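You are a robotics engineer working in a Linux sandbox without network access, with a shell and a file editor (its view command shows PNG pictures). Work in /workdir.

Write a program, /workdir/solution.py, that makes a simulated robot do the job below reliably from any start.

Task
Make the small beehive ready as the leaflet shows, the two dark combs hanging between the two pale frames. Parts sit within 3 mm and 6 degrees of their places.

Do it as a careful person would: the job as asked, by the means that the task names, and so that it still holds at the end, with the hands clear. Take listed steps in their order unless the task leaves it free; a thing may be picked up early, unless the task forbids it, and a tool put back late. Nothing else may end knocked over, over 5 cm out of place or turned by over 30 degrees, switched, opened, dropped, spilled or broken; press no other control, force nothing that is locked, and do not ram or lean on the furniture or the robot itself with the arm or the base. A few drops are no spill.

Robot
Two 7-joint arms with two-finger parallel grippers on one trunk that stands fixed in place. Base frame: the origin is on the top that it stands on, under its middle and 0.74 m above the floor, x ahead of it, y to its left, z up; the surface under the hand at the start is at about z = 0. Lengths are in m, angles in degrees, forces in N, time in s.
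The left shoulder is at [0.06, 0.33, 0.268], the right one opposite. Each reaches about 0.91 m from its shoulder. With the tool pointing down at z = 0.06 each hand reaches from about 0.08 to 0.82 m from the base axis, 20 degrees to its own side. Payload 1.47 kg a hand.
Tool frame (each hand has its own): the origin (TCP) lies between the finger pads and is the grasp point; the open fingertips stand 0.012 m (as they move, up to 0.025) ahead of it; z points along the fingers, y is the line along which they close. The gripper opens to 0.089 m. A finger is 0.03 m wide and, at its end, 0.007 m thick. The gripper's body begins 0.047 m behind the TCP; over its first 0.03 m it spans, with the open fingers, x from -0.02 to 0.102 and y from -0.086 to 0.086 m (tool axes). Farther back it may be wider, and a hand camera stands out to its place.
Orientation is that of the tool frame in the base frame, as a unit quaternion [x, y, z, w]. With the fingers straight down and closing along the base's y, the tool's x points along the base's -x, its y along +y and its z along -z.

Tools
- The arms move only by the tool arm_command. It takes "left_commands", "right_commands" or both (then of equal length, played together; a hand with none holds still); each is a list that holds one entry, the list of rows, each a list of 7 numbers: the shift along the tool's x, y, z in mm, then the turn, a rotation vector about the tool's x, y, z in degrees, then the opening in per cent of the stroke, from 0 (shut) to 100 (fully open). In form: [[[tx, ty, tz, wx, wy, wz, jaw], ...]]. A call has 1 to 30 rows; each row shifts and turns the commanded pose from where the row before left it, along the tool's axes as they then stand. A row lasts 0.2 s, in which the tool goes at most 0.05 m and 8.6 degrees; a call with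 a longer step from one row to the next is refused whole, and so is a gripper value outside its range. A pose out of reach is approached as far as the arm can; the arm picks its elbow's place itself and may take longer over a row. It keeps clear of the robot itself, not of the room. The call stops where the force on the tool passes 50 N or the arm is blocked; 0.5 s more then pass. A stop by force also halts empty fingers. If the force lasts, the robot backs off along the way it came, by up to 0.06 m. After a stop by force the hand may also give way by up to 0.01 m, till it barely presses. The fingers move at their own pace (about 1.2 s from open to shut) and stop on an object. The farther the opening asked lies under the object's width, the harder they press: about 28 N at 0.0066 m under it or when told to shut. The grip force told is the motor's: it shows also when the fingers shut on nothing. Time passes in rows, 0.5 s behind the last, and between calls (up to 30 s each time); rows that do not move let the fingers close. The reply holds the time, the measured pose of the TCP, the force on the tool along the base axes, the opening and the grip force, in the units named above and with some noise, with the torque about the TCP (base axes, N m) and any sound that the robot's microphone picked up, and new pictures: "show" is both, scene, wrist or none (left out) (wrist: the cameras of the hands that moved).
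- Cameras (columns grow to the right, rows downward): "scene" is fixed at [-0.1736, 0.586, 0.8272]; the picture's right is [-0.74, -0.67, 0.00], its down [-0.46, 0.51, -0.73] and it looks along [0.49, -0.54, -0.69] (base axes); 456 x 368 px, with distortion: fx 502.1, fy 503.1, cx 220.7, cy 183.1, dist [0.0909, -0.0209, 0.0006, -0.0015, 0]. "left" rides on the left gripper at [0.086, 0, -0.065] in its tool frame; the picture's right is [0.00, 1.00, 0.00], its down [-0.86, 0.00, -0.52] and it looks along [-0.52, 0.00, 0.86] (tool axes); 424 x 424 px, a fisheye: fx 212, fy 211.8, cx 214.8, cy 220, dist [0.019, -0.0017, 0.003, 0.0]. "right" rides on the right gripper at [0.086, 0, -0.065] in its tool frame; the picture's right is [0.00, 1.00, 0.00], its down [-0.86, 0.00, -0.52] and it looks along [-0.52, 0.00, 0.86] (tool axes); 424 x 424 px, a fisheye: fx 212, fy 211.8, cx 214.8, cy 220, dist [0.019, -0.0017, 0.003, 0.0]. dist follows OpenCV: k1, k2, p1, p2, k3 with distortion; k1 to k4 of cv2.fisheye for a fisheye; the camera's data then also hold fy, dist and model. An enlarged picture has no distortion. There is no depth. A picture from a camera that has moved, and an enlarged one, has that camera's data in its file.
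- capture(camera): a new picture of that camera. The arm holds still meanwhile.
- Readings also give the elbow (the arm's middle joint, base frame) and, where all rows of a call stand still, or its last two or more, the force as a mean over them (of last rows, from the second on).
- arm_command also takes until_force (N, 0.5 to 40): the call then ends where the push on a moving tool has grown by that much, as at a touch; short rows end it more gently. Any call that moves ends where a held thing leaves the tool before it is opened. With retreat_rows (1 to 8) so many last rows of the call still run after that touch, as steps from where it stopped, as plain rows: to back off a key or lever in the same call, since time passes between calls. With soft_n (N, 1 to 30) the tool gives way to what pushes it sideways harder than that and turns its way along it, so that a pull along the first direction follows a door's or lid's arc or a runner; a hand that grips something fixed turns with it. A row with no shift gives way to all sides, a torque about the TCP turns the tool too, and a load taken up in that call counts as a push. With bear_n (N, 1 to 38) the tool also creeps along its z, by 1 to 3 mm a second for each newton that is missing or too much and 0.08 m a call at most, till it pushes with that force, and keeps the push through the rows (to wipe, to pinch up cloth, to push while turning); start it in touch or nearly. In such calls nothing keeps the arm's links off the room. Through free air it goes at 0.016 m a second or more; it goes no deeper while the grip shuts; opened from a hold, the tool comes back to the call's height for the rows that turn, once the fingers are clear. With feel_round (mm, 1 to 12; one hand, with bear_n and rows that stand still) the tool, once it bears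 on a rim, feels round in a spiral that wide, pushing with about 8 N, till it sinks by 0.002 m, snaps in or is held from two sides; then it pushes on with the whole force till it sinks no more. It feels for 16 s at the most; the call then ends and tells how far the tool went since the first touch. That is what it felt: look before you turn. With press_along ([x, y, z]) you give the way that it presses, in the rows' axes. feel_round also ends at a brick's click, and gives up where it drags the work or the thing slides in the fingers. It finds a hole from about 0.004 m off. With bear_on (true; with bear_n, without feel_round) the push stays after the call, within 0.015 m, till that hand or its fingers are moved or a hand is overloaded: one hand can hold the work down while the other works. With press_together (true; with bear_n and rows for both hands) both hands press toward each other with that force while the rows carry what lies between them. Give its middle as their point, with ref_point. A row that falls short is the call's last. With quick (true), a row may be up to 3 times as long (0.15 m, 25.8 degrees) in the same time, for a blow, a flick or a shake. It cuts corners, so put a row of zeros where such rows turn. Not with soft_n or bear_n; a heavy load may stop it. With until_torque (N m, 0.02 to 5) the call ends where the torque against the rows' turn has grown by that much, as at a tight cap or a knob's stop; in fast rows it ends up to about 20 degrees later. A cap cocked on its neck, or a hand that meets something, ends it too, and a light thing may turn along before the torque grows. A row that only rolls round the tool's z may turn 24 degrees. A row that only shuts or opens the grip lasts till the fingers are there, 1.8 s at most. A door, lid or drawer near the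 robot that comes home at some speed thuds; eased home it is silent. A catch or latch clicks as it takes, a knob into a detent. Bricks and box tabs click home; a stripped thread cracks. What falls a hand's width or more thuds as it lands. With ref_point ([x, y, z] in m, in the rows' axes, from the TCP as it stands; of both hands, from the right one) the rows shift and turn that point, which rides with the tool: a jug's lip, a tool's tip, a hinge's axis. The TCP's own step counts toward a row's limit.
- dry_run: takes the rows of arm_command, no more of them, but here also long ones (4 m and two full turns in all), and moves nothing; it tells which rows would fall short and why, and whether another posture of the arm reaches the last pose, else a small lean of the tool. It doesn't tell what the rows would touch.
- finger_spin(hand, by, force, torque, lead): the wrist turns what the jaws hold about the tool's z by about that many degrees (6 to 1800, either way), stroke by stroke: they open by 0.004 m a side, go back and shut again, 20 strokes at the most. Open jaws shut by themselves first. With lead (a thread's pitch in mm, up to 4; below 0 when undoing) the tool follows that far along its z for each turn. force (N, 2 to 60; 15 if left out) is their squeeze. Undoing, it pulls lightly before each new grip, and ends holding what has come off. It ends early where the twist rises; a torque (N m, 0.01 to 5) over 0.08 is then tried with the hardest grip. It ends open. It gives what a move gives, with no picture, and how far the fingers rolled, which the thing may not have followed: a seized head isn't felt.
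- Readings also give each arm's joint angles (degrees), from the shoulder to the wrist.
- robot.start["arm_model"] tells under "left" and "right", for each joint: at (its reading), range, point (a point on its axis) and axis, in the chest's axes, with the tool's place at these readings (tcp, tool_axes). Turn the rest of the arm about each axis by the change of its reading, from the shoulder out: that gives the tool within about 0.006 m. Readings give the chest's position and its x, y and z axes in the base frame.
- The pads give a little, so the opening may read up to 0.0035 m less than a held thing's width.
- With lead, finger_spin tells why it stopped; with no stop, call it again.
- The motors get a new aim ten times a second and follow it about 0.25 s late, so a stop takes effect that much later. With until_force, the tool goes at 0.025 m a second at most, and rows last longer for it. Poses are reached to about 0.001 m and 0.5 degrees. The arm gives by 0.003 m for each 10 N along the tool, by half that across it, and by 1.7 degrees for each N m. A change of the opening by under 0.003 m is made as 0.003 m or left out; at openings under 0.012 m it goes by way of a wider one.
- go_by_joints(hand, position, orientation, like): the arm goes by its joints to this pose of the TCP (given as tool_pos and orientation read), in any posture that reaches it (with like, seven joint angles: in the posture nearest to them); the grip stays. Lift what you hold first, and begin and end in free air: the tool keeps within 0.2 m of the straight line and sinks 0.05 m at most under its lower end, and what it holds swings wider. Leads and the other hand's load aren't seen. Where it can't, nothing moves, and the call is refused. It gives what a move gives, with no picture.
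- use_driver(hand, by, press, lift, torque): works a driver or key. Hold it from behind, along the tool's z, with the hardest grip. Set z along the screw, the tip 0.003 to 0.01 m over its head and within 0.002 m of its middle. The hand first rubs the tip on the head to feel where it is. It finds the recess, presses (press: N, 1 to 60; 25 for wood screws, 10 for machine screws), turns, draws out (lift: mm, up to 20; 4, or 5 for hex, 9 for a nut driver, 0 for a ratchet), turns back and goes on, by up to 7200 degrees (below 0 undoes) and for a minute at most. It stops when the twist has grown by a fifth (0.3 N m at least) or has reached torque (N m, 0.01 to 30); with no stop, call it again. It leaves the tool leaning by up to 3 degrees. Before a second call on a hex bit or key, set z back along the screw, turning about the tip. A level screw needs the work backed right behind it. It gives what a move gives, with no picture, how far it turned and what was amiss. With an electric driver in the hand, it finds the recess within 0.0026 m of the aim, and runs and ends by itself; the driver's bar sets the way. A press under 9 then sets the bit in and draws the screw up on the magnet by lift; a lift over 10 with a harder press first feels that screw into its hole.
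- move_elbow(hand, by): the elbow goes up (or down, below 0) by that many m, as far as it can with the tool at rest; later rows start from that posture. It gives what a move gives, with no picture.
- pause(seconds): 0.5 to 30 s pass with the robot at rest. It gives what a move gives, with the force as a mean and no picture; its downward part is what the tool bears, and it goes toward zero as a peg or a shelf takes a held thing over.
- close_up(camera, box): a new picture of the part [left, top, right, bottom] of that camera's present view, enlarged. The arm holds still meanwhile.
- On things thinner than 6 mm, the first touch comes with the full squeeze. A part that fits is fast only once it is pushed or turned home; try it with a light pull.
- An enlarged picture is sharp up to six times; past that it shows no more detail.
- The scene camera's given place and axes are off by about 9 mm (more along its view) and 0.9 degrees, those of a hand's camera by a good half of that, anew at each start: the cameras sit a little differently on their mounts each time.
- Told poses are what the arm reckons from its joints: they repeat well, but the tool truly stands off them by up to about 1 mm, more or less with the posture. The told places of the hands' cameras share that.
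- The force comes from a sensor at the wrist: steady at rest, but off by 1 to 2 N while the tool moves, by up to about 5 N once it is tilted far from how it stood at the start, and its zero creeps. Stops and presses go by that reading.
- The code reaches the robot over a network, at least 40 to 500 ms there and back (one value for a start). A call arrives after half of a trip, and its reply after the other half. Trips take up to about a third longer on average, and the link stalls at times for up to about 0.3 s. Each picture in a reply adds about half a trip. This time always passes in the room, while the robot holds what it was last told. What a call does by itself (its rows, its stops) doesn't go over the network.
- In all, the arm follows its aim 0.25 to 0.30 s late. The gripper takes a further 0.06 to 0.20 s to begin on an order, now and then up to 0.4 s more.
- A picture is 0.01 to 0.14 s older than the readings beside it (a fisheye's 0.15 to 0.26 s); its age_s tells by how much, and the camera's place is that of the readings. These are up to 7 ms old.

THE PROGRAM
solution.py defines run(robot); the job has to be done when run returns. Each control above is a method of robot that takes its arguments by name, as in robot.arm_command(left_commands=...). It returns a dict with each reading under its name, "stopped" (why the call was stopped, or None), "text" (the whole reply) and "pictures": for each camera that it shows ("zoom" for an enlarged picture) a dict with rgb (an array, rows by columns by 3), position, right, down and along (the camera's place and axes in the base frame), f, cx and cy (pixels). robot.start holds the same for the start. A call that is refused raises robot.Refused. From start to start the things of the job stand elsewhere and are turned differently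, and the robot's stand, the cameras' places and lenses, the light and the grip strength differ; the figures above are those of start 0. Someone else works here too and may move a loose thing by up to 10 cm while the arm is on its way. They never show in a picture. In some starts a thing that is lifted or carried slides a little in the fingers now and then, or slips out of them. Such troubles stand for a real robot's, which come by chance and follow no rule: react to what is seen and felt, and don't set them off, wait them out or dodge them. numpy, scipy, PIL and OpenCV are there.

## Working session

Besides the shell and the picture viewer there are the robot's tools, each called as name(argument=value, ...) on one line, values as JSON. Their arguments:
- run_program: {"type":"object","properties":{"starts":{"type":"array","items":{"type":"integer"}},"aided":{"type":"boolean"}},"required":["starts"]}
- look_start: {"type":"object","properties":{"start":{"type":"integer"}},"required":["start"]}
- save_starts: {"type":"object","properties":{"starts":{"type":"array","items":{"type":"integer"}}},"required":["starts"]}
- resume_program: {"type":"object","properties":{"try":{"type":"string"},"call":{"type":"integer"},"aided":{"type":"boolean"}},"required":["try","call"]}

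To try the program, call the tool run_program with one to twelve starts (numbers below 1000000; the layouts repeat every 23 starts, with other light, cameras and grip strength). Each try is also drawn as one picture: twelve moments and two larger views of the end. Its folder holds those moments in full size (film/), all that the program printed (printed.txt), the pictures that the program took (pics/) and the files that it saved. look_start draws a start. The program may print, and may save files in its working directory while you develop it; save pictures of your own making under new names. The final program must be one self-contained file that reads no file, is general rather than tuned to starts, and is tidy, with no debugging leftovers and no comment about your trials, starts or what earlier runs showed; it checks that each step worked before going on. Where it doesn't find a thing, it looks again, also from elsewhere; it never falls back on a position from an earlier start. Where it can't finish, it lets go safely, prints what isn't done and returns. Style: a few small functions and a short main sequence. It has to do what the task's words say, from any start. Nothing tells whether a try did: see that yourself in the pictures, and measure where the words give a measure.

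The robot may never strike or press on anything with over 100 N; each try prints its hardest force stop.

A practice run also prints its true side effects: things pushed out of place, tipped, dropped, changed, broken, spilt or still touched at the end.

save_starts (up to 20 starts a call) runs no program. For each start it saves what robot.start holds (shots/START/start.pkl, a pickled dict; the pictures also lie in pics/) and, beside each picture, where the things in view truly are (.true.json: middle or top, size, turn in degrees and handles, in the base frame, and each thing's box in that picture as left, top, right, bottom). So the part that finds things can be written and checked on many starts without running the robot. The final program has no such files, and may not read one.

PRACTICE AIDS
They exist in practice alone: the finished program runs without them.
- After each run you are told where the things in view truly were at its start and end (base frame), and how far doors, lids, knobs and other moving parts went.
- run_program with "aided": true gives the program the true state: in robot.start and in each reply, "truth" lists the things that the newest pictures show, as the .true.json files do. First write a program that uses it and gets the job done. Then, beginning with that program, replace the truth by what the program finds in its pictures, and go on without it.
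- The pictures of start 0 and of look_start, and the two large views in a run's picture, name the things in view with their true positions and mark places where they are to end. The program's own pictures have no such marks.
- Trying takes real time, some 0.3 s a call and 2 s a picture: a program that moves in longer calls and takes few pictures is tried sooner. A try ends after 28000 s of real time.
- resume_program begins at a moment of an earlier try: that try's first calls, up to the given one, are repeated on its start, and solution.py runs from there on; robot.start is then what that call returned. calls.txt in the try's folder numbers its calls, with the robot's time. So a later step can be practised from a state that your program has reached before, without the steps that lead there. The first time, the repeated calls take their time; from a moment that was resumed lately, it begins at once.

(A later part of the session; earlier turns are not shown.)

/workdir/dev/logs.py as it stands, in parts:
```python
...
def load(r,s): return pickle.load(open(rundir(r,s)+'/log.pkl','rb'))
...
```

```bash
cd /workdir; cat src/d_arm.py src/e_plan.py src/e_plan2.py
```

```text
# ---------------------------------------------------------------- moving

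class Trouble(Exception):
    """A step did not work as planned."""


class Slid(Trouble):
    """The load has moved in the fingers."""


class Refusal(Trouble):
    """The robot finds no way for a move."""


class Chain:
    """An arm's joints: where they put the tool, and which angles reach a pose."""

    def __init__(self, model, chest, side):
        self.side, self.start, self.limits = side, np.radians(model["at"]), np.radians(model["range"])
        self.points = 1000 * np.add(model["point"], chest)
        self.axes = model["axis"] / norm(model["axis"], axis=1)[:, None]
        self.tool = pose(1000 * np.add(model["tcp"], chest),
                         Rotation.from_matrix(np.transpose(model["tool_axes"])).as_matrix())
        self.shoulder = self.points[0]
        self.neighbour = Thing("other arm", RESTING_ARM, shift(*self.shoulder * (1, -1, 0)))

    def forward(self, angles):
        """The tool's pose, and a point on each joint's axis with its direction."""
        turns = Rotation.from_rotvec(self.axes * (angles - self.start)[:, None]).as_matrix()
        R, origin, points, axes = np.eye(3), np.zeros(3), [], []
        for part, point, axis in zip(turns, self.points, self.axes):
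            points.append(R @ point + origin)
            axes.append(R @ axis)
            R = R @ part
            origin = points[-1] - R @ point
        return pose(origin, R) @ self.tool, np.array(points), np.array(axes)

    def straight(self, start, end):
        """Whether the tool goes nearly straight between these angles."""
        path = np.array([self.forward(angles)[0][:3, 3] for angles in np.linspace(start, end, 7)])
        return (norm(path - np.linspace(path[0], path[-1], 7), axis=1).max() < 120
                and path[:, 2].min() > path[[0, -1], 2].min() - 30)

    def seeds(self, goal):
        """Rough postures for a pose: elbow up, and near the shoulder also with the wrist turned over."""
        wrist = apply(goal, (0, 0, -250)) - self.shoulder
        bearing, yaw = np.arctan2(wrist[1], wrist[0]), np.arctan2(-goal[0, 1], goal[1, 1])
        turned = self.side * np.array([bearing, 0, 0, 0, 0, 0, bearing - yaw + np.pi])
        over = [(s, -0.3, -s, 2.8, 2.5 * s, -0.5, -2.5 * s) for s in SIDES if norm(wrist[:2]) < 230]
        return wrap(turned + [(0, 0, 0, 2.1, 0, 1, 0), *over], 2 * np.pi)

    def solve(self, goal, angles):
        """Angles near these that reach the pose, well within the joints' ranges; else None."""
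        weights = np.array([1, 1, 1, 1, 0.2, 1, 1] if angles[5] < 0 else [1, 1, 0.2, 1, 1, 1, 1])
        for _ in range(25):
            T, points, axes = self.forward(angles)
            miss = np.r_[(goal - T)[:3, 3] / 300,
                         Rotation.from_matrix(goal[:3, :3] @ T[:3, :3].T).as_rotvec()]
            if abs(miss).max() < 0.002:
                spare = np.minimum(angles - self.limits[:, 0], self.limits[:, 1] - angles)
                return angles if spare.min() > 0.08 and angles[3] > 0.6 else None
            slopes = np.r_[np.cross(axes, T[:3, 3] - points).T / 300, axes.T] * weights
            step = weights * (slopes.T @ np.linalg.solve(slopes @ slopes.T + 1e-3 * np.eye(6), miss))
            angles = angles + step * min(1, 0.5 / abs(step).max())
        return None


class Arm:
    """One arm with its camera. Its pose is that of its tool."""

    def __init__(self, robot, name, side):
        self.robot, self.name, self.side = robot, name, side
        self.chain = Chain(robot.start["arm_model"][name], robot.start["chest position"], -side)
        self.camera, self.opening, self.load, self.grasp = Camera(), 89, None, None
        self.note(robot.start)
        self.first = View(robot.start["pictures"][name], self.camera, self.hand[0])

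    def note(self, reply):
        position, orientation, gap, angles = (reply[f"{self.name}_{reading}"] for reading in (
            "tool_pos", "orientation", "finger_gap", "joint angles"))
        self.T = pose(np.multiply(position, 1000), Rotation.from_quat(orientation).as_matrix())
        self.gap, self.angles = 1000 * gap, np.radians(angles)
        self.hand = hand_at(self.T, self.gap)

    def movers(self, T):
        """The fingers, the wrist and the load, with the tool at T."""
        return [*hand_at(T, self.gap), *([Thing("load", self.load.shape, T @ self.load.local)] if self.load else [])]

    def call(self, control, **arguments):
        try:
            reply = getattr(self.robot, control)(**arguments)
        except self.robot.Refused as refusal:
            raise Refusal(f"the {self.name} arm refused to move: {refusal}") from refusal
        self.note(reply)
        if self.load and self.gap < self.grasp.width / 2:
            raise Trouble("it slipped out of the fingers")
        return reply

    def play(self, rows, **options):
        """Play rows of shifts and turns. Tells whether nothing stopped them."""
        rows = [[*map(float, row), min(100, self.opening / 0.889)] for row in rows]
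        return not any(self.call("arm_command", **{self.name + "_commands": [rows[i:i + 30]]}, **options)["stopped"]
                       for i in range(0, len(rows), 30))

    def move(self, goal, step=20, **options):
        """Go straight to a pose, so many mm a row. Tells whether nothing stopped the arm."""
        way = between(self.T, goal)
        count = 1 + int(max(norm(way[:3]) / step, norm(way[3:]) / 5))
        way /= count
        return self.play([[*way[:3] @ twist(way * i)[:3, :3], *way[3:]] for i in range(count)], **options)

    def slide(self, way, step=20, **options):
        return self.move(shift(*way) @ self.T, step, **options)

    def align(self, goal, point=(0, 0, 20)):
        """Come to a pose in free air, and bring this point of the tool to its place exactly.
        The motors take whole millimetres and half degrees."""
        free = self.move(goal)
        for _ in range(3):
            miss = between(self.T, goal)
            if free and abs(miss[3:]).max() > 0.35:
                free = self.move(self.T @ twist(miss * (0, 0, 0, 0.6, 0.6, 0.6)))
        for _ in range(2):
            miss = apply(goal, point) - apply(self.T, point)
            if free and abs(miss[:2]).max() > 0.6:
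                free = self.slide(miss.round())
        if not free or norm(between(self.T, goal)) > 4:
            raise Trouble(f"the {self.name} arm did not reach its place")

    def swing(self, angles):
        T = self.chain.forward(angles)[0]
        if self.call("go_by_joints", hand=self.name, position=(T[:3, 3] / 1000).tolist(),
                     orientation=Rotation.from_matrix(T[:3, :3]).as_quat().tolist(),
                     like=np.degrees(angles).tolist())["stopped"]:
            raise Trouble(f"the {self.name} arm met something")

    def jump(self, angles, splits=4):
        """Go to these joint angles; by halves where the way is bent or refused, at last by rows."""
        if not splits or self.chain.straight(self.angles, angles):
            with suppress(Refusal):
                return self.swing(angles)
        if splits:
            self.jump((self.angles + angles) / 2, splits - 1)
            self.jump(angles, splits - 1)
        elif not self.move(self.chain.forward(angles)[0]):
            raise Trouble(f"the {self.name} arm met something")

    def feel(self):
        """Press down lightly and feel round for a hole."""
        self.play(np.zeros((2, 6)), bear_n=6, feel_round=3, press_along=(-self.T[2, :3]).tolist())

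    def grip(self, opening):
        self.opening = opening
        self.play([np.zeros(6)])

    def look(self, points=None):
        """A picture taken at rest; enlarged round the points, if they fill only a part of it."""
        self.call("pause", seconds=0.5)
        half = np.inf
        if points is not None:
            pixels = self.first.project(apply(self.first.hand.T @ inv(self.T), points))
            low, high = pixels.min(0).clip(50, 374), pixels.max(0).clip(50, 374)
            half = max(35, (high - low).max() / 2 + 20)
        if half > 170:
            picture = self.robot.capture(camera=self.name)["pictures"][self.name]
        else:
            corners = np.r_[(low + high) / 2 - half, (low + high) / 2 + half].clip(0, 424)
            picture = self.robot.close_up(camera=self.name, box=corners.astype(int).tolist())["pictures"]["zoom"]
        return View(picture, self.camera, self.hand[0])

# ---------------------------------------------------------------- planning

CARRY = 155     # whatever travels keeps above this height
HIGH = np.radians([-25, 0, 105, 0, 100])    # the middle joints in a high posture, tool down


def down(yaw, lean=0):
    """The tool pointing down; a positive lean puts its camera on the upper side."""
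    return turn("z", yaw) @ turn("y", 180 + lean)


class Grasp:
    """The tool's pose on a part, given by where the middle of the fingertips lies."""

    def __init__(self, tips, width, cost=0, margin=6):
        self.T, self.width, self.cost = tips @ shift(z=-fingertip(width)), width, cost
        self.gap = max(14, round(width + margin))


def grasps(top, width, depth, yaws, leans, aside=0, margin=8, cost=0, T=np.eye(4)):
    """Grasps from above whose lowest corner reaches that deep under the point top."""
    return [Grasp(T @ shift(*top) @ shift(z=(15 - aside) * abs(np.sin(np.radians(lean))) - depth)
                  @ down(yaw, lean) @ shift(x=aside * np.sign(lean)), width, cost + max(lean, -1.5 * lean), margin)
            for yaw in yaws for lean in sorted({*leans, *np.negative(leans)})]


def room(mover, things):
    """The least distance from a thing to the table and to other things."""
    points = mover.points
    least = points[:, 2].min()
    for thing in things:
        near = points[thing.distance_to_box(points) < 30]
        if len(near):
            theirs = thing.points[mover.distance_to_box(thing.points) < 30]
            least = min(least, thing.distance(near).min(), mover.distance(theirs).min(initial=30))
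    return least


def hand_at(T, gap):
    return Thing("fingers", fingers_shape(round(gap)), T), Thing("wrist", WRIST, T)


def lowest(*things):
    return min(thing.points[:, 2].min() for thing in things)


def backed(T, gap):
    """The pose drawn back along the tool till the hand is over everything."""
    return T @ shift(z=-max(60, (CARRY - lowest(*hand_at(T, gap))) / max(0.25, -T[2, 2])))


def lifted(T, grasp, shape):
    """The pose raised till the hand and its load are over everything."""
    load = Thing("load", shape, T @ inv(grasp))
    return shift(z=max(25, CARRY - lowest(load, *hand_at(T, 20)))) @ T


def posture(chain, poses):
    """The easiest (effort, last angles) with which the arm passes through these poses."""
    best = np.inf, None
    for angles in chain.seeds(poses[0]):
        least = worst = 90 * (angles[5] < 0)
        for T in poses:
            angles = chain.solve(T, angles) if worst < best[0] else None
            if angles is None:
                break
            elbow, roll = np.degrees(angles[[3, 6]])
            worst = max(worst, least + max(elbow - 160, 60 - elbow, 0) + max(abs(roll) - 140, 0) / 3)
        else:
            best = min(best, (worst, angles), key=lambda way: way[0])
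    return best


def strain(chain, poses, gap, things):
    """How awkward it is to pass through these poses; infinite where the arm can't."""
    effort, angles = posture(chain, poses)
    if angles is None:
        return np.inf
    fingers, wrist = (min(room(part, [*things, chain.neighbour]) for part in parts)
                      for parts in zip(*[hand_at(T, gap) for T in poses]))
    if fingers < -1 or wrist < 4:
        return np.inf
    return effort + 3 * max(0, 8 - fingers) + 1.5 * max(0, 30 - wrist)


def approach(shape, T, grasp):
    """The tool's poses round a part at T: gripping, near, with the part lifted, and drawn back."""
    tool = T @ grasp.T
    return tool, tool @ shift(z=-50), lifted(tool, grasp.T, shape), backed(tool, grasp.gap)


def station(chain, shape, T, grasp, things):
    """The strain of taking up or setting down a part at T."""
    if (T @ grasp.T)[2, 2] > -0.25 or room(hand_at(T @ grasp.T, grasp.width)[0], things) < -1:
        return np.inf
    return strain(chain, approach(shape, T, grasp), grasp.gap, things)


def offers(arm, shape, T, choices, things, failed=()):
    """The (strain, grasp) with which the arm can take a part at T, easiest first."""
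    costs = [grasp.cost + 40 * failed.count((arm, grasp)) + station(arm.chain, shape, T, grasp, things)
             for grasp in choices]
    return [(costs[i], choices[i]) for i in np.argsort(costs) if costs[i] < np.inf]


def choose(arms, shape, start, choices, goals, things, failed=()):
    """The easiest (strain, arm, grasp, goal) to bring a part from start to one of the goals."""
    best = np.inf, None, None, None
    for grasp, arm in product(sorted(choices, key=lambda g: g.cost), arms):
        cost = grasp.cost + 40 * failed.count((arm, grasp))
        if cost < best[0]:
            cost += station(arm.chain, shape, start, grasp, things)
        for goal in goals if cost < best[0] else ():
            total = cost + station(arm.chain, shape, goal, grasp, things)
            if total < best[0]:
                best = total, arm, grasp, goal
    return best


def free_spots(shape, rest, things):
    """Poses on the bare table for a part that lies as rest says, those between the arms first."""
    places = sorted(product(range(220, 521, 30), range(-420, 421, 30), [0]),
                    key=lambda place: norm(np.subtract(place, (380, 0, 0))))
    gaps = np.min([thing.distance_to_box(places) for thing in things], axis=0)
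    return [shift(*place) @ turn("z", yaw) @ rest
            for place in np.array(places)[gaps > shape.radius + 20][:24:3] for yaw in range(0, 360, 90)]


def clear(arm, start, end, things):
    """Whether the hand and its load keep high and free while the joints go from start to end."""
    floor = min(CARRY, lowest(*arm.movers(arm.T))) - 15
    for angles in np.linspace(start, end, 3 + int(abs(end - start).max() / 0.1))[1:-1]:
        movers = arm.movers(arm.chain.forward(angles)[0])
        if (lowest(*movers) < floor or min(room(mover, things) for mover in movers) < 12
                or room(movers[1], [arm.chain.neighbour]) < 0):
            return False
    return True


def route(arm, poses, things):
    """Joint angles that lead to the last pose, in a posture that suits them all."""
    end = posture(arm.chain, poses)[1]
    if end is None:
        raise Trouble(f"the {arm.name} arm can't reach there")
    ends = arm.angles, end
    raised = [arm.chain.solve(shift(z=90) @ arm.chain.forward(angles)[0], angles) for angles in ends]
    high = [np.r_[angles[0], HIGH, angles[6]] for angles in ends]
    for stops in ([], raised[:1], raised[1:], raised, high[:1], high[1:], high,
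                  [raised[0], *high], [*high, raised[1]], [raised[0], *high, raised[1]]):
        if all(angles is not None for angles in stops) and all(
                clear(arm, a, b, things) for a, b in zip([arm.angles, *stops], [*stops, end])):
            return [*stops, end]
    raise Trouble(f"the {arm.name} arm has no free way")


ALL_ROUND = range(0, 360, 30)
GRASPS = {
    EXCLUDER: grasps((0, 0, 98), 5, 24, (90, 270), (0, 12, 24)),
    TROUGH: grasps((0, 0, 97), 4.8, 24, (0, 180), (0, 12, 24)),
    FLOAT: grasps((0, 0, 90), 12, 20, (0, 90, 180, 270), (0, 12, 24), aside=5),
    COMB: grasps((0, 0, 88), 20, 16, (90, 270), (0, 10), margin=4),
    FOUNDATION: grasps((0, 0, 88), 18, 13, (90, 270), (0, 10), margin=4),
    CROWN: grasps((16.8, 0, 22.5), 15.5, 13, (90, 270), (0, 12, 24)),
    BUNG: grasps((0, 0, 20.5), 36, 12, ALL_ROUND, (0, 12, 24, 32), aside=7),
    CAGE: grasps((0, 0, 54), 24, 14, ALL_ROUND, (0, 12, 24, 32), aside=7),
    ROOF: grasps((0, 0, 57), 19, 17, (0, 180), (0, 12, 24)),
    SLIDE: [Grasp(shift(0, -22, 44) @ turn("x", lean) @ down(yaw), 14, abs(lean - 10) + (yaw == 270) * 40)
            for lean in (0, 10, 20, 30) for yaw in (90, 270)],
}
SIDE_EDGES = [grasp for y in (-8, -18)
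              for grasp in grasps((0, y, 15), 50, 12, (90, 270), (0, 12, 24, 36), margin=10, T=inv(ON_KNOB))]
# Good enough to lay the slide elsewhere: askew, by its ends, or with the very fingertips.
MAKESHIFTS = [*[grasp for skew in (-30, -15, 15, 30) for grasp in grasps(
                  (0, -6, 15), 50, 14, (90 + skew, 270 + skew), (0, 6, 12),
                  margin=9 + 0.7 * abs(skew), cost=2 * abs(skew), T=inv(ON_KNOB))],
              *grasps((0, 0, 15), 62.6, 15, (0, 180), (0, 12, 24), aside=7, margin=10, cost=50, T=inv(ON_KNOB)),
              *grasps((0, -8, 17), 50, 4, (90, 270), (0,), margin=10, cost=80, T=inv(ON_LEDGE))]


def meeting(giver, edges, taker, knob, things):
    """The easiest (strain, pose of the slide) at which one hand can take it from the other."""
    up, across = (way / norm(way) for way in (-(edges.T + knob.T)[:3, 2], giver.side * (knob.T - edges.T)[:3, 2]))
    upright = pose(axes=[np.cross(across, up), across, up]) @ shift(0, 9, -48)
    best = np.inf, None
    for x, yaw, tilt in product((380, 320), (0, -30, 30), (0, -20, 20)):
        T = shift(x, 0, 270) @ turn("z", yaw) @ turn("x", tilt) @ upright
        cost = 0
        for arm, own, other in ((giver, edges, knob), (taker, knob, edges)):
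            if cost < best[0]:
                cost += strain(arm.chain, (T @ own.T, T @ own.T @ shift(z=-80)), own.gap,
                               [*things, *hand_at(T @ other.T, other.width)])
        if cost < best[0]:
            best = cost, T
    return best


def choose_handover(arms, start, goal, things, failed=()):
    """The easiest (strain, giver, its grasp, taker, its grasp, meeting) to turn the slide upright."""
    best = np.inf, None, None, None, None, None
    for giver, taker in permutations(arms):
        for (first, edges), (second, knob) in product(
                offers(giver, SLIDE, start, SIDE_EDGES, things, failed)[:8],
                offers(taker, SLIDE, goal, GRASPS[SLIDE], things, failed)[:3]):
            if first + second + 15 < best[0]:
                cost, T = meeting(giver, edges, taker, knob, things)
                if first + second + cost < best[0]:
                    best = first + second + cost, giver, edges, taker, knob, T
    return best


PAD = np.array([(x, 0, -z) for x in range(-12, 13, 3) for z in range(2, 27, 3)])


def pinches(part, things, seed):
    """Grasps of any kind that may lift a part from where it lies, the firmest first."""
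    random, shape, found = np.random.default_rng(seed), part.shape, {}
    solids = [solid for solid in shape.solids if min(*np.ptp(solid[0], axis=0), np.ptp(solid[1])) > 2]
    for outline, heights, *_ in islice(cycle(solids), 12000):
        corners = np.array([(*corner, z) for corner in outline for z in heights])
        side = np.diff(outline, axis=0, append=outline[:1])[random.integers(len(outline))]
        y = np.r_[-side[1], side[0], 0] / norm(side) if random.random() < 0.7 else np.array([0, 0, random.choice(SIDES)])
        width, x = np.ptp(corners @ y), np.cross(y, -part.T[2, :3])
        if width > 70 or norm(x) < 0.5:
            continue
        spot, lean, margin = random.uniform(corners.min(0), corners.max(0)), *map(random.choice, (LEANS, (6, 10)))
        x /= norm(x)
        tips = (pose(spot + y * ((corners.mean(0) - spot) @ y), np.c_[x, y, np.cross(x, y)])
                @ turn("y", lean) @ shift(*random.uniform((-10, 0, 0), (10, 0, 12))))
        touch = PAD[np.max([shape.distance(apply(tips, PAD + (0, s * (width / 2 - 0.6), 0))) for s in SIDES], axis=0) < 0]
        if len(touch) > 3:
            lever = norm(apply(tips, touch.mean(0)) - shape.skin.mean(0)) / (2 + norm(touch.std(0)))
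            cost = 30 + 4 * lever + 200 / len(touch) + abs(lean) / 2 + 60 * (1 - norm(np.cross(y, part.T[2, :3]))) - 2 * margin
            found.setdefault((*y.round(1), lean), []).append(Grasp(tips, width, cost, margin))

    def free(grasp):
        return all(room(hand_at(part.T @ grasp.T, gap)[0], [part, *things]) > least
                   for gap, least in ((grasp.gap, 0), (grasp.width + 1, -0.7)))

    return [grasp for kind in found.values()
            for grasp in islice(filter(free, sorted(kind, key=lambda grasp: grasp.cost)), 4)]


LEANS = (0, 0, 8, -8, 18, -18, 30, -30, 45, -45)


def offers(arms, shape, poses, choices, things, failed=()):
    """The (strain, arm, grasp) with which a part can be had at one of these poses, easiest first."""
    found = [(grasp.cost + 40 * failed.count((arm, grasp))
              + min(station(arm.chain, shape, T, grasp, things) for T in poses), arm, grasp)
             for arm, grasp in product(arms, choices)]
    return sorted((offer for offer in found if offer[0] < np.inf), key=lambda offer: offer[0])


def meeting(giver, held, taker, grasp, things):
    """The easiest (strain, pose of the part) at which one hand can take it from the other."""
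    across = giver.side * (grasp.T - held.T)[:3, 2]
    ahead = np.cross(across, (held.T + grasp.T)[:3, :3] @ (0.05, 0, -1))
    axes = np.array([ahead, across, np.cross(ahead, across)])
    upright = pose(axes=axes / norm(axes, axis=1)[:, None]) @ pose(-(held.T + grasp.T)[:3, 3] / 2)
    best = np.inf, None
    for x, yaw, tilt in product((380, 320), (0, -30, 30), (0, -20, 20)):
        T = shift(x, 0, 280) @ turn("z", yaw) @ turn("x", tilt) @ upright
        cost = 0
        for arm, own, other in ((giver, held, grasp), (taker, grasp, held)):
            if cost < best[0]:
                cost += strain(arm.chain, (T @ own.T, T @ own.T @ shift(z=-80)), own.gap,
                               [*things, *hand_at(T @ other.T, other.width)])
        if cost < best[0]:
            best = cost, T
    return best


def apart(held, grasp):
    """Whether two hands have room on one part."""
    fingers, wrist = hand_at(shift(z=999) @ grasp.T, grasp.gap)
    other = hand_at(shift(z=999) @ held.T, held.gap)
    return room(fingers, other) > 0 and room(wrist, other) > 4


def choose_handover(givers, takers, things):
    """Of these offers, the easiest (strain, giver, its grasp, taker, its grasp, meeting)."""
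    best = np.inf, None, None, None, None, None
    pairs = sorted(((a[0] + b[0], *a[1:], *b[1:]) for a, b in product(givers, takers) if a[1] is not b[1]),
                   key=lambda pair: pair[0])
    for cost, *hands in islice((pair for pair in pairs if apart(pair[2], pair[4])), 40):
        if cost + 15 < best[0]:
            more, T = meeting(*hands, things)
            if cost + more < best[0]:
                best = cost + more, *hands, T
    return best
```

```bash
cd /workdir/dev; for f in debug_tail.py drop_tail.py ed.py t_plan.py t_pl2.py t_pl3.py ev.py lg logs.py core.py two; do echo "#### $f"; cat $f; done
```

```text
#### debug_tail.py


# ================================================================ development logging
import pickle, time, traceback, sys
np.set_printoptions(linewidth=200, suppress=True, precision=1)
_L = dict(views=[], fits=[], lines=[]); _S = dict(clock=0, bench=None, truth=None, depth=0)
def _show(T): return np.r_[T[:3, 3], Rotation.from_matrix(T[:3, :3]).as_euler('ZYX', degrees=True)].round(1)
def _say(*a): _L['lines'].append('%6.1f ' % _S['clock'] + ' '.join(map(str, a)))
_NM = {'pale frame': 'foundation frame', 'comb': 'comb frame', 'float': 'cork float', 'roof': 'hive roof'}
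def _watch(arm, truth):
    p = arm.load
    if not p: _S[arm.name] = None; return
    tr = [t for t in truth if t['name'] == _NM.get(p.name, p.name)]
    if not tr: return
    t = min(tr, key=lambda t: norm(np.multiply(t['centre'], 1000) - p.middle)); c = apply(inv(arm.T), np.multiply(t['centre'], 1000))
    old = _S.get(arm.name)
    if old is None or old[0] is not p or norm(c - old[1]) > 2.2:
        _S[arm.name] = p, c
        if old and old[0] is p: _say('SLIP', p.name, 'by', c - old[1], 'tilt', t['tilt'], 'dyaw %.0f' % wrap(t['yaw'] - _show(p.T)[3], min(p.shape.period, 180)), 'z %.0f' % (1000 * t['centre'][2]))
_call = Arm.call
def _call2(self, control, **kw):
    load, self.load = self.load, None
    try: r = _call(self, control, **kw)
    finally: self.load = load
    _S['clock'] = r['clock']
    if r.get('truth'): _S['truth'] = r['truth']; _watch(self, r['truth'])
    if control in ('arm_command', 'go_by_joints'):
        rows = kw.get(self.name + '_commands', [[]])[0]
        sound = [l for l in r['text'].split('\n') if 'sound' in l.lower() or 'heard' in l.lower()]
        _say('   ', self.name[0], control[:2], len(rows), kw.get('until_force', ''), _show(self.T), 'gap %.1f' % self.gap, 'F', np.array(r[self.name + '_contact_force']),
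             np.degrees(self.angles).round().astype(int) if control[0] == 'g' else '', 'STOP ' + r['stopped'].replace('the force on the tool changed by as much as was asked', 'touch').replace('stopped in ', '').split(';')[0] if r['stopped'] else '', *sound)
    if self.load and self.gap < self.grasp.width / 2: raise Trouble("it slipped out of the fingers")
    return r
Arm.call = _call2
_vinit = View.__init__
def _vinit2(self, picture, camera, hand):
    _vinit(self, picture, camera, hand); self.n = len(_L['views'])
    p = dict(picture); p['rgb'] = cv2.imencode('.png', np.ascontiguousarray(p['rgb']))[1]
    arm = next((a for a in (_S['bench'].arms if _S['bench'] else []) if a.camera is camera), None)
    _L['views'].append(dict(picture=p, T=hand.T, gap=arm.gap if arm else 89, arm=arm and arm.name, clock=_S['clock'], truth=_S['truth']))
View.__init__ = _vinit2
_names = {id(v): k for k, v in list(globals().items()) if isinstance(v, Shape)}
_fit = fit
def fit(thing, views, spread, others=(), axes=None, effort=60, camera=None):
    T0 = thing.T; m0 = [v.camera.mount for v in views]
    q = _fit(thing, views, spread, others, axes, effort, camera)
    if not _S['depth']:
        A = shift(*apply(T0, thing.shape.middle)) if axes is None else axes
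        _say('fit#%d%s' % (len(_L['fits']), '*' if effort else ''), thing.name, [v.n for v in views], 'share %.2f' % q, 'd', between(A, thing.T @ inv(T0) @ A), 'at', _show(thing.T),
             between(np.eye(4), camera.mount).round(2) if camera else '')
        _L['fits'].append(dict(name=thing.name, shape=_names.get(id(thing.shape), 'HOLDER'), T0=T0, T=thing.T, views=[v.n for v in views], spread=spread, axes=axes, effort=effort, told=[(v.told, v.hand.T) for v in views], share=q, m0=m0,
            mounts=[v.camera.mount for v in views], tables=[v.camera.table for v in views], others=[(o.name, _names.get(id(o.shape)), o.T) for o in others if o is not thing]))
    return q
_find = find
def find(thing, views, *a, **k):
    _S['depth'] += 1; t = time.process_time()
    try: q = _find(thing, views, *a, **k)
    finally: _S['depth'] -= 1
    _say('find', thing.name, 'share %.2f' % q, None if thing.local is None else _show(thing.T), '%.1fs' % (time.process_time() - t)); return q
_tinit = Trouble.__init__
def _tinit2(self, *a): _tinit(self, *a); _say('TROUBLE', *a)
Trouble.__init__ = _tinit2
_binit = Bench.__init__
def _binit2(self, robot):
    _binit(self, robot); _S['bench'] = self
    if ONLY: self.parts = [p for p in self.parts if p.name.split()[-1] in ONLY]
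Bench.__init__ = _binit2
_install = Bench.install
def _install2(self, part):
    _S['part'] = part.name; _say('=====', part.name, None if part.local is None else _show(part.T))
    try: _install(self, part)
    except Trouble:
        if part is self.slide and not any(a.load for a in self.arms) and SKIP: return
        raise
    e = min((between(p, inv(part.base.T) @ part.T) for p in part.places), key=lambda e: abs(e[5])); _say('done', part.name, e)
Bench.install = _install2
_run = run
class _Spy:
    def __init__(s, robot): s.r = robot
    def __getattr__(s, k):
        f = getattr(s.r, k)
        if k not in ('capture', 'close_up'): return f
        def g(**kw):
            r = f(**kw); _S['truth'] = r.get('truth'); return r
        return g
def run(robot):
    try: _run(_Spy(robot))
    except Exception as e:
        _say(traceback.format_exc() if not isinstance(e, Trouble) else ''); print('ENDED', repr(e), traceback.format_exc().split('\n')[-5:-2] if not isinstance(e, Trouble) else '')
    finally:
        pickle.dump(_L, open('log.pkl', 'wb')); open('log.txt', 'w').write('\n'.join(_L['lines']) + '\n')
#### drop_tail.py

# ================================================================ data: let parts fall and look at them
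_L['drops'] = []
def _drop(bench, part, rng):
    if part is bench.slide:
        _, arm, grasp, *_ = choose_handover(bench.arms, part.T, part.base.T @ part.places[0], bench.others(part))
    else:
        goals = [shift(z=part.fall) @ part.base.T @ p for p in part.places]
        _, arm, grasp, _ = choose(bench.arms, part.shape, part.T, GRASPS[part.shape], goals, bench.others(part))
    if arm is None: return
    bench.park(bench.partner(arm)); bench.take(arm, part, grasp)
    height = (lifted(arm.T, inv(part.local), part.shape) - arm.T)[2, 3]
    a = arm.T
    if rng.random() < 0.5:
        arm.slide((0, 0, 24), 4); arm.slide((0, 0, rng.uniform(0.5, 1) * height - 24), 12); way = np.array([0, 0, 12.])
    else:
        bench.lift(arm); way = (bench.hive.middle - part.middle) * (1, 1, 0)
        arm.slide(way * rng.uniform(0, 0.8), 30); way = way / norm(way) * 25
    at = part.middle; arm.load = None; arm.opening = min(89, grasp.width + 12)
    arm.slide(way * 3, norm(way) + 1); arm.grip(89); part.carrier = part.local = None
    arm.slide((0, 0, 30))
    n0 = len(_L['views']); bench.survey(); n1 = len(_L['views'])
    tr = [t for v in _L['views'][n0:n1] for t in v['truth'] or [] if t['name'] == _NM.get(part.name, part.name)]
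    near = at + way * 1.5
    if tr:
        known = [o.middle for o in bench.others() if o.name == part.name]
        tr = [t for t in tr if all(norm(np.multiply(t['centre'], 1000) - k) > 6 for k in known)]
    t = min(tr, key=lambda t: norm((np.multiply(t['centre'], 1000) - near)[:2])) if tr else None
    if t:
        c = np.multiply(t['centre'], 1000) + rng.uniform(-20, 20, 3)
        bearing = np.degrees(np.arctan2(*(c - arm.chain.shoulder)[1::-1]))
        for yaw, height in ((80, 270), (180, 210), (280, 270)):
            goal = shift(*c[:2], height) @ down(bearing + yaw) @ shift(x=-20)
            if strain(arm.chain, [goal], arm.gap, bench.others()) < np.inf:
                with suppress(Trouble):
                    bench.travel(arm, goal); arm.look(c + np.array(list(product((-90, 90), repeat=3))))
    _L['drops'].append(dict(name=part.name, shape=_names[id(part.shape)], at=at, way=way, survey=list(range(n0, n1)), close=list(range(n1, len(_L['views']))), truth=t, arm=arm.name,
        mounts={a.name: a.camera.mount for a in bench.arms}, tables={a.name: a.camera.table for a in bench.arms}, others=[(o.name, _names.get(id(o.shape)), o.T) for o in bench.others()]))
    print(part.name, t and (t['centre'], t['tilt']))
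def _run(robot):
    bench = Bench(robot); bench.find_all()
    rng = np.random.default_rng(int(abs(bench.hive.T[0, 3]) * 1000))
    for part in (bench.roof, bench.crown, bench.cage, bench.bung, bench.slide, bench.floats[0], bench.trough, bench.excluder, bench.frames[rng.integers(1, 3)], bench.frames[3 * rng.integers(0, 2)]):
        if part.shape in (ROOF, CROWN) and rng.random() < 0.6: continue
        try: _drop(bench, part, rng)
        except Trouble as trouble:
            print(part.name, trouble); bench.draw_back()
#### ed.py
def sub(f,a,b,n=1):
    f='/workdir/src/'+{'a':'a_geometry','b':'b_models','c':'c_vision','d':'d_arm','e':'e_plan','f':'f_job'}[f]+'.py'
    s=open(f).read(); assert s.count(a)==n,(f,a,s.count(a)); open(f,'w').write(s.replace(a,b))
#### t_plan.py
from core import *
from data import truth
import pickle,time,sys
st=pickle.load(open('/workdir/shots/0/start.pkl','rb'))
class R: start=st
SH={'hive box':'hive','frame holder':'holder','hive roof':'roof','crown board':'crown','leaflet':'leaflet','feeder trough':'trough','entrance slide':'slide','queen cage':'cage','feed bung':'bung','cage holder':'cage_stand','queen excluder':'excluder'}
def bench(s):
    B=Bench(R); [setattr(p,'carrier',None) for p in B.parts]; L={'cork float':list(B.floats),'comb frame':B.frames[1:3],'foundation frame':B.frames[::3]}
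    for t in truth(s):
        th=getattr(B,SH[t['name']]) if t['name'] in SH else L[t['name']].pop() if t['name'] in L else None
        if th: th.T=shift(t['centre'][0]*1000,t['centre'][1]*1000,max(0,t["foot_top_z"][0])*1000*(th is not B.slide))@turn('z',t['yaw'])@(shift(0,14.5) if th is B.hive else th.shape.rests[s==20 and th is B.slide])
    return B
def upto(B,last):
    for p in B.parts[:B.parts.index(last)]: p.T=p.base.T@p.places[0]
if __name__=='__main__':
  for s in map(int,sys.argv[1:] or range(23)):
    B=bench(s); upto(B,B.slide); t0=time.time()
    c,g,e,a,k,T=choose_handover(B.arms,B.slide.T,B.hive.T@B.slide.places[0],B.others(B.slide))
    print(s,round(c,1) ,*((g.name,SIDE_EDGES.index(e),e.cost,GRASPS[SLIDE].index(k),show(T)) if g else ()),round(time.time()-t0,1),flush=True)
#### t_pl2.py
from t_plan import *
def plan(B,part,verbose=True):
    t0=time.time(); goals=[shift(z=part.fall)@part.base.T@p for p in part.places]; things=B.others(part)
    c,arm,g,_=choose(B.arms,part.shape,part.T,GRASPS[part.shape],goals,things)
    if arm: return 'direct %.0f %s'%(c,arm.name)
    holds=pinches(part,things,0); n=len(holds); t1=time.time()
    holds=SIDE_EDGES*(part.shape is SLIDE)+holds
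    givers=offers(B.arms,part.shape,[part.T],holds,things); takers=offers(B.arms,part.shape,goals,GRASPS[part.shape],things); t2=time.time()
    c,g,h,a,k,T=choose_handover(givers,takers,things)
    s='pinches %d givers %d(%d left) takers %d t %.0f %.0f %.0f '%(n,len(givers),sum(o[1].name=='left' for o in givers),len(takers),t1-t0,t2-t1,time.time()-t2)
    if g: return s+'handover %.0f %s %s w%.0f cost %.0f tips %s angle %.0f'%(c,g.name,'SIDE' if h in SIDE_EDGES else '',h.width,h.cost,apply(h.T,(0,0,fingertip(h.width))).round(),np.degrees(np.arccos(h.T[:3,2]@k.T[:3,2])))
    return s+('RELAY %.0f w%.0f'%(givers[0][0],givers[0][2].width) if givers else 'NONE')
if __name__=='__main__':
  for s in list(range(23))[int(sys.argv[1])::2]:
    B=bench(s); upto(B,B.slide); print('%02d'%s,plan(B,B.slide),flush=True)
#### t_pl3.py
from t_pl2 import *
for s in [4,6,7,15,17,20,21,22][int(sys.argv[1])::2]:
    B=bench(s); upto(B,B.slide); print('%02d'%s,plan(B,B.slide),flush=True)
    things=B.others(B.slide)
    for nm,H in (('pinch',pinches(B.slide,things,0)),('side',SIDE_EDGES),('make',MAKESHIFTS)):
        o=offers(B.arms,SLIDE,[B.slide.T],H,things)
        print('%02d'%s,'   ',nm,len(o),*['%.0f %s w%.0f lean %.0f;'%(c,a.name[0],g.width,np.degrees(np.arccos(-(B.slide.T@g.T)[2,2]))) for c,a,g in o[:3]])
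#### ev.py
from logs import *
import re
def events(r,s):
    L=load(r,s); ev=[]; part=''
    for l in L['lines']:
        if '=====' in l: part=' '.join(re.findall('[a-z]+',l.split('=====')[1]))
        if re.search('TROUBLE|SLIP',l) and 'refused' not in l or re.search(r'STOP (?!row \d+ \(\w+ hand\): touch)',l): ev.append((float(l.split()[0]),part.split()[-1:] ,re.sub(' +',' ',l.strip().split(' ',1)[1])[-110:]))
    last={}
    for v in L['views']:
        for t in v['truth'] or []:
            n=t['name']
            if n in('cork float','comb frame','foundation frame','cherry jar'): continue
            c=np.multiply(t['centre'],1000)
            if n in last and (norm(c-last[n][0])>2.5 or abs(wrap(t['yaw']-last[n][1],360))>2.5) and c[2]<last[n][0][2]+3 and abs(c[2]-last[n][0][2])<10 and (n in('hive box','frame holder','leaflet','cage holder','honey crock') or c[2]<55 and c[2]!=42):
                ev.append((v['clock'],[],'MOVED %s %s %.0f since %.0f'%(n,(c-last[n][0]).round(),wrap(t['yaw']-last[n][1],360),last[n][2])))
            last[n]=c,t['yaw'],v['clock']
    print('---',s,'end %.0f'%float(L['lines'][-1].split()[0]))
    prev=None
    for t,p,e in sorted(ev,key=lambda e:e[0]):
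        if e!=prev: print('%5.0f'%t,*p,e)
        prev=e
if __name__=='__main__':
    r=int(sys.argv[1])
    for s in sys.argv[2:] or sorted(int(d.split('start')[1]) for d in glob.glob('/workdir/runs/%03d_*'%r)): events(r,s)
#### lg
#!/bin/bash
# lg RUN START FROM TO [pattern-to-drop]
sed 's/  */ /g; s/\[ /[/g; s/ \]/]/g' /workdir/runs/$(printf %03d $1)_start$2/log.txt | awk -v a=$3 -v b=$4 '$1>=a && $1<=b' | grep -Ev "${5:-fit#}" | cut -c1-${W:-140}
#### logs.py
from core import *
import pickle,os
def rundir(r,s): return glob.glob('/workdir/runs/%03d_start%d'%(int(r),int(s)))[0]
def load(r,s): return pickle.load(open(rundir(r,s)+'/log.pkl','rb'))
def mkview(L,n,mount,table,cam=None):
    v=L['views'][n]; p=dict(v['picture']); p['rgb']=cv2.imdecode(p['rgb'],1)
    if cam is None: cam=Camera(); cam.mount,cam.table=mount,table
    return View(p,cam,hand_at(v['T'],v['gap'])[0])
def mkfit(L,i):
    f=L['fits'][i]; V=[mkview(L,n,m,t) for n,m,t in zip(f['views'],f['mounts'],f['tables'])]
    for v,(told,hand) in zip(V,f.get('told',[])): v.told=told; v.hand.T=hand
    return Thing(f['name'],globals()[f['shape']],f['T']),V,[Thing(n,globals()[s] if s else fingers_shape(50),T) for n,s,T in f['others']],f
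if __name__=='__main__':
    L=load(*sys.argv[1:3]); ims=[]; k=float(os.environ.get('K',1))
    for a in sys.argv[3:]:
        if a[0]=='v': ims.append(cv2.resize(mkview(L,int(a[1:]),np.eye(4),None).rgb,None,fx=k,fy=k,interpolation=cv2.INTER_CUBIC)); continue
        fs=[mkfit(L,int(i)) for i in a.split('+')]
        ims.append(overlay(fs[0][1][-1],[f[0] for f in fs],k,[o for o in fs[0][2] if o.name not in [f[0].name for f in fs]]))
    sheet(ims,int(os.environ.get('C',3)))
#### core.py
import glob,sys
for f in sorted(glob.glob('/workdir/src/[a-y]_*.py')): exec(compile(open(f).read(),f,'exec'))
np.set_printoptions(linewidth=200,suppress=True,precision=2)
from PIL import Image
def sheet(ims,cols,out='/workdir/pics/a.png'):
    ims=list(ims); h=max(i.shape[0] for i in ims); w=max(i.shape[1] for i in ims)
    W=np.zeros((h*((len(ims)+cols-1)//cols),w*min(cols,len(ims)),3),np.uint8)
    for n,i in enumerate(ims): W[n//cols*h:n//cols*h+i.shape[0],n%cols*w:n%cols*w+i.shape[1]]=i
    Image.fromarray(W).save(out)
def overlay(v,things,k=1.5,others=()):
    im=cv2.resize(v.rgb,None,fx=k,fy=k,interpolation=cv2.INTER_CUBIC)
    for t,c in zip(things,[(255,0,255),(0,255,255),(0,0,255)]*9):
        for p in (Trace(t,v,[o for o in (*things,*others) if o is not t]).pixels+.5)*k-.5: cv2.circle(im,tuple((p*16).astype(int)),10,c,-1,cv2.LINE_AA,4)
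    return im
def show(T): return np.r_[T[:3,3],Rotation.from_matrix(T[:3,:3]).as_euler('ZYX',degrees=True)].round(2)
#### two
#!/bin/bash
export OMP_NUM_THREADS=1
s=$1; shift
python3 $s 0 "$@" > /tmp/h0.txt 2>&1 &
python3 $s 1 "$@" > /tmp/h1.txt 2>&1; wait; cat /tmp/h0.txt /tmp/h1.txt | sort
```

```bash
cd /workdir/dev; for f in t_hunt.py drops.py data.py; do echo "#### $f"; cat $f; done; ls ../runs | tail -30; ls ../runs/029_start63
```

```text
#### t_hunt.py
from drops import *
import time
def others(d): return [Thing(n,globals()[s],T) for n,s,T in d['others'] if s]
if __name__=='__main__':
  half=int(sys.argv[1]); wide='wide' in sys.argv
  for n,(k,L,d) in enumerate(drops()):
    t=d['truth']
    if not t or len(d['close'])<2 and not wide or n%2!=half: continue
    c=np.multiply(t['centre'],1000); V=vs(L,d,d['close']); th=Thing(d['name'],globals()[d['shape']]); t0=time.time(); O=others(d)
    if wide:
        V=sorted(vs(L,d,d['survey']),key=lambda v:norm((v.T[:3,3]-d['at'])[:2]))[:5]; q=hunt(th,V,O,d['at']*(1,1,.3),230)
    else: q=hunt(th,V,O,c+[10,-8,5],th.shape.radius+40)
    e=norm(th.middle-c),np.degrees(np.arccos(th.T[2,2])); ok=e[0]<25 if wide else e[0]<4.5 and abs(e[1]-t['tilt'])<9
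    print('ok ' if ok else 'BAD',*k,d['shape'][:5],t['tilt'],'%.0fs'%(time.time()-t0),'sh %.2f sc %.1f d %.0f t %.0f'%(q,hunt.score,*e),end='')
    if 'false' in sys.argv:
        f=Thing('',th.shape); q=hunt(f,V,O+[th],c+[10,-8,5],th.shape.radius+90); print('  false sh %.2f sc %.1f'%(q,hunt.score),end='')
    print(flush=True)
#### drops.py
from logs import *
def drops(runs=((28,(46,47,48,50,51,54,55,57)),)):
    for r,ss in runs:
        for s in ss:
            L=load(r,s)
            for i,d in enumerate(L['drops']):
                yield (s,i),L,d
def vs(L,d,ids):
    cams={}
    for a in ('left','right'):
        cams[a]=Camera(); cams[a].mount,cams[a].table=d['mounts'][a],d['tables'][a]
    return [mkview(L,n,None,None,cams[L['views'][n]['arm']]) for n in ids]
if __name__=='__main__':
    for k,L,d in drops():
        t=d['truth']
        print(k,d['shape'],d['at'].round(),t and (np.multiply(t['centre'],1000).round(),t['yaw'],t['tilt']),len(d['close']), t and round(norm((np.multiply(t['centre'],1000)-d['at'])[:2])))
#### data.py
import glob,pickle,json,numpy as np
from layouts import things
RUNS={int(r.split('start')[1])%23:r for r in sorted(glob.glob('/workdir/runs/01[012]_start*'))}
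def survey(s): return pickle.load(open(RUNS[s]+'/log.pkl','rb'))
def truth(s):
    out=[]
    for t in [t for c in survey(s) for t in c['truth'] or []]+things(s):
        if not any(o['name']==t['name'] and np.linalg.norm(np.subtract(o['centre'],t['centre']))<.01 for o in out): out.append(t)
    return out
if __name__=='__main__':
    from vis import sheet
    import cv2
    for s in range(23): print(s,len(truth(s)),[(t['name'],t['centre'][:2],t['yaw']) for t in truth(s) if t['name'] in('leaflet','honey crock','cage holder','frame holder')])
    ims=[]
    for s in range(23):
        im=survey(s)[3 if s%2 else 7]['rgb'][:250,30:400].copy(); cv2.putText(im,str(s),(5,20),0,.7,(255,255,255),2); ims.append(im)
    sheet(ims,5)
027_start29
027_start31
027_start33
027_start35
027_start37
027_start38
027_start40
027_start41
027_start44
027_start45
028_start46
028_start47
028_start48
028_start50
028_start51
028_start54
028_start55
028_start57
029_start49
029_start52
029_start53
029_start56
029_start58
029_start59
029_start62
029_start63
029_start64
029_start65
029_start68
029_start77
calls.txt
film
film.png
log.pkl
log.txt
pics
printed.txt
solution.py
```

```bash
cd /workdir/dev; grep -E "find |TROUBLE|=====" ../runs/029_start63/log.txt | cut -c1-150 | head -50; python3 - <<'E'
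from logs import *
L=load(29,63)
print([ (t['name'],t['centre']) for v in L['views'][:14] for t in v['truth'] or [] if 'float' in t['name']][:6])
print([(i,v['arm'],v['T'][:3,3].round()) for i,v in enumerate(L['views'][:20])])
E
```

```text
  50.9 find hive share 0.64 [ 234.7 -253.    -5.9  -90.     0.     0. ] 2.6s
  50.9 find leaflet share 0.65 [ 615.2 -194.7   -1.6  -92.     0.     0. ] 2.1s
  82.4 find stocked holder share 0.55 [154.9  22.5   0.4 -73.9   0.    0. ] 2.2s
  82.4 find roof share 0.83 [ 420.2 -597.    -1.2   84.3    0.     0. ] 1.3s
  82.4 find crown board share 0.83 [ 173.3 -480.4    0.4 -172.4    0.     0. ] 1.9s
  82.4 find feeder trough share 0.66 [ 445.1 -258.6    1.   126.5    0.     0. ] 1.1s
  82.4 find entrance slide share 0.74 [ 147.2  154.6   -2.9 -138.3    0.    71. ] 1.6s
  82.4 find queen cage share 0.67 [ 155.4 -616.7   -0.5    2.1    0.     0. ] 0.6s
  82.4 find float share 0.46 [410.  -84.7  -3.1  29.8   0.    0. ] 1.8s
  82.4 find float share 0.45 [198.   79.    1.6  69.5   0.    0. ] 1.7s
  82.4 find feed bung share 0.78 [ 263.6 -768.    -0.1   -1.4    0.     0. ] 0.6s
  82.4 find cage stand share 0.69 [ 234.2 -696.1   -1.   -90.8    0.     0. ] 1.6s
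  82.4 ===== queen excluder [136.2  87.4  12.  -73.9   0.    0. ]
 153.4 ===== feeder trough [ 445.1 -258.6    1.   126.5    0.     0. ]
 201.6 ===== float [410.  -84.7  -3.1  29.8   0.    0. ]
 250.5 ===== float [198.   79.    1.6  69.5   0.    0. ]
 250.5 TROUBLE no arm can reach it
 300.0 TROUBLE no arm can reach it
 349.6 TROUBLE no arm can reach it
 400.0 find float share 0.52 [185.9  74.    0.1  30.2   0.    0. ] 2.0s
 400.0 TROUBLE no arm can reach it
 453.7 TROUBLE no arm can reach it
 503.9 find float share 0.51 [160.1 101.2  -6.1  18.6   0.    0. ] 2.1s
 524.0 TROUBLE it is not where it was
[('cork float', [0.41, -0.085, 0.045]), ('cork float', [0.319, 0.093, 0.045]), ('cork float', [0.41, -0.085, 0.045]), ('cork float', [0.319, 0.093, 0.045]), ('cork float', [0.41, -0.085, 0.045]), ('cork float', [0.319, 0.093, 0.045])]
[(0, None, array([387., -58., 328.])), (1, None, array([ 376., -519.,  357.])), (2, 'left', array([150., 620., 400.])), (3, 'left', array([330., 580., 400.])), (4, 'left', array([380., 321., 400.])), (5, 'left', array([401.,  51., 400.])), (6, 'left', array([161.,  80., 400.])), (7, 'right', array([ 150., -621.,  399.])), (8, 'right', array([ 330., -581.,  400.])), (9, 'right', array([ 380., -321.,  400.])), (10, 'right', array([400., -51., 400.])), (11, 'right', array([160., -80., 400.])), (12, 'right', array([ 216., -233.,  270.])), (13, 'right', array([ 202., -262.,  210.])), (14, 'right', array([ 231., -270.,  270.])), (15, 'right', array([172.,  35., 182.])), (16, 'right', array([148.,  92., 152.])), (17, 'right', array([ 256., -291.,  267.])), (18, 'right', array([ 245., -300.,  256.])), (19, 'right', array([ 243., -301.,  212.]))]
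```

```bash
cd /workdir/dev; K=1.4 C=2 python3 logs.py 29 63 v5 v6 v10 v11
```

```text
(no output)
```

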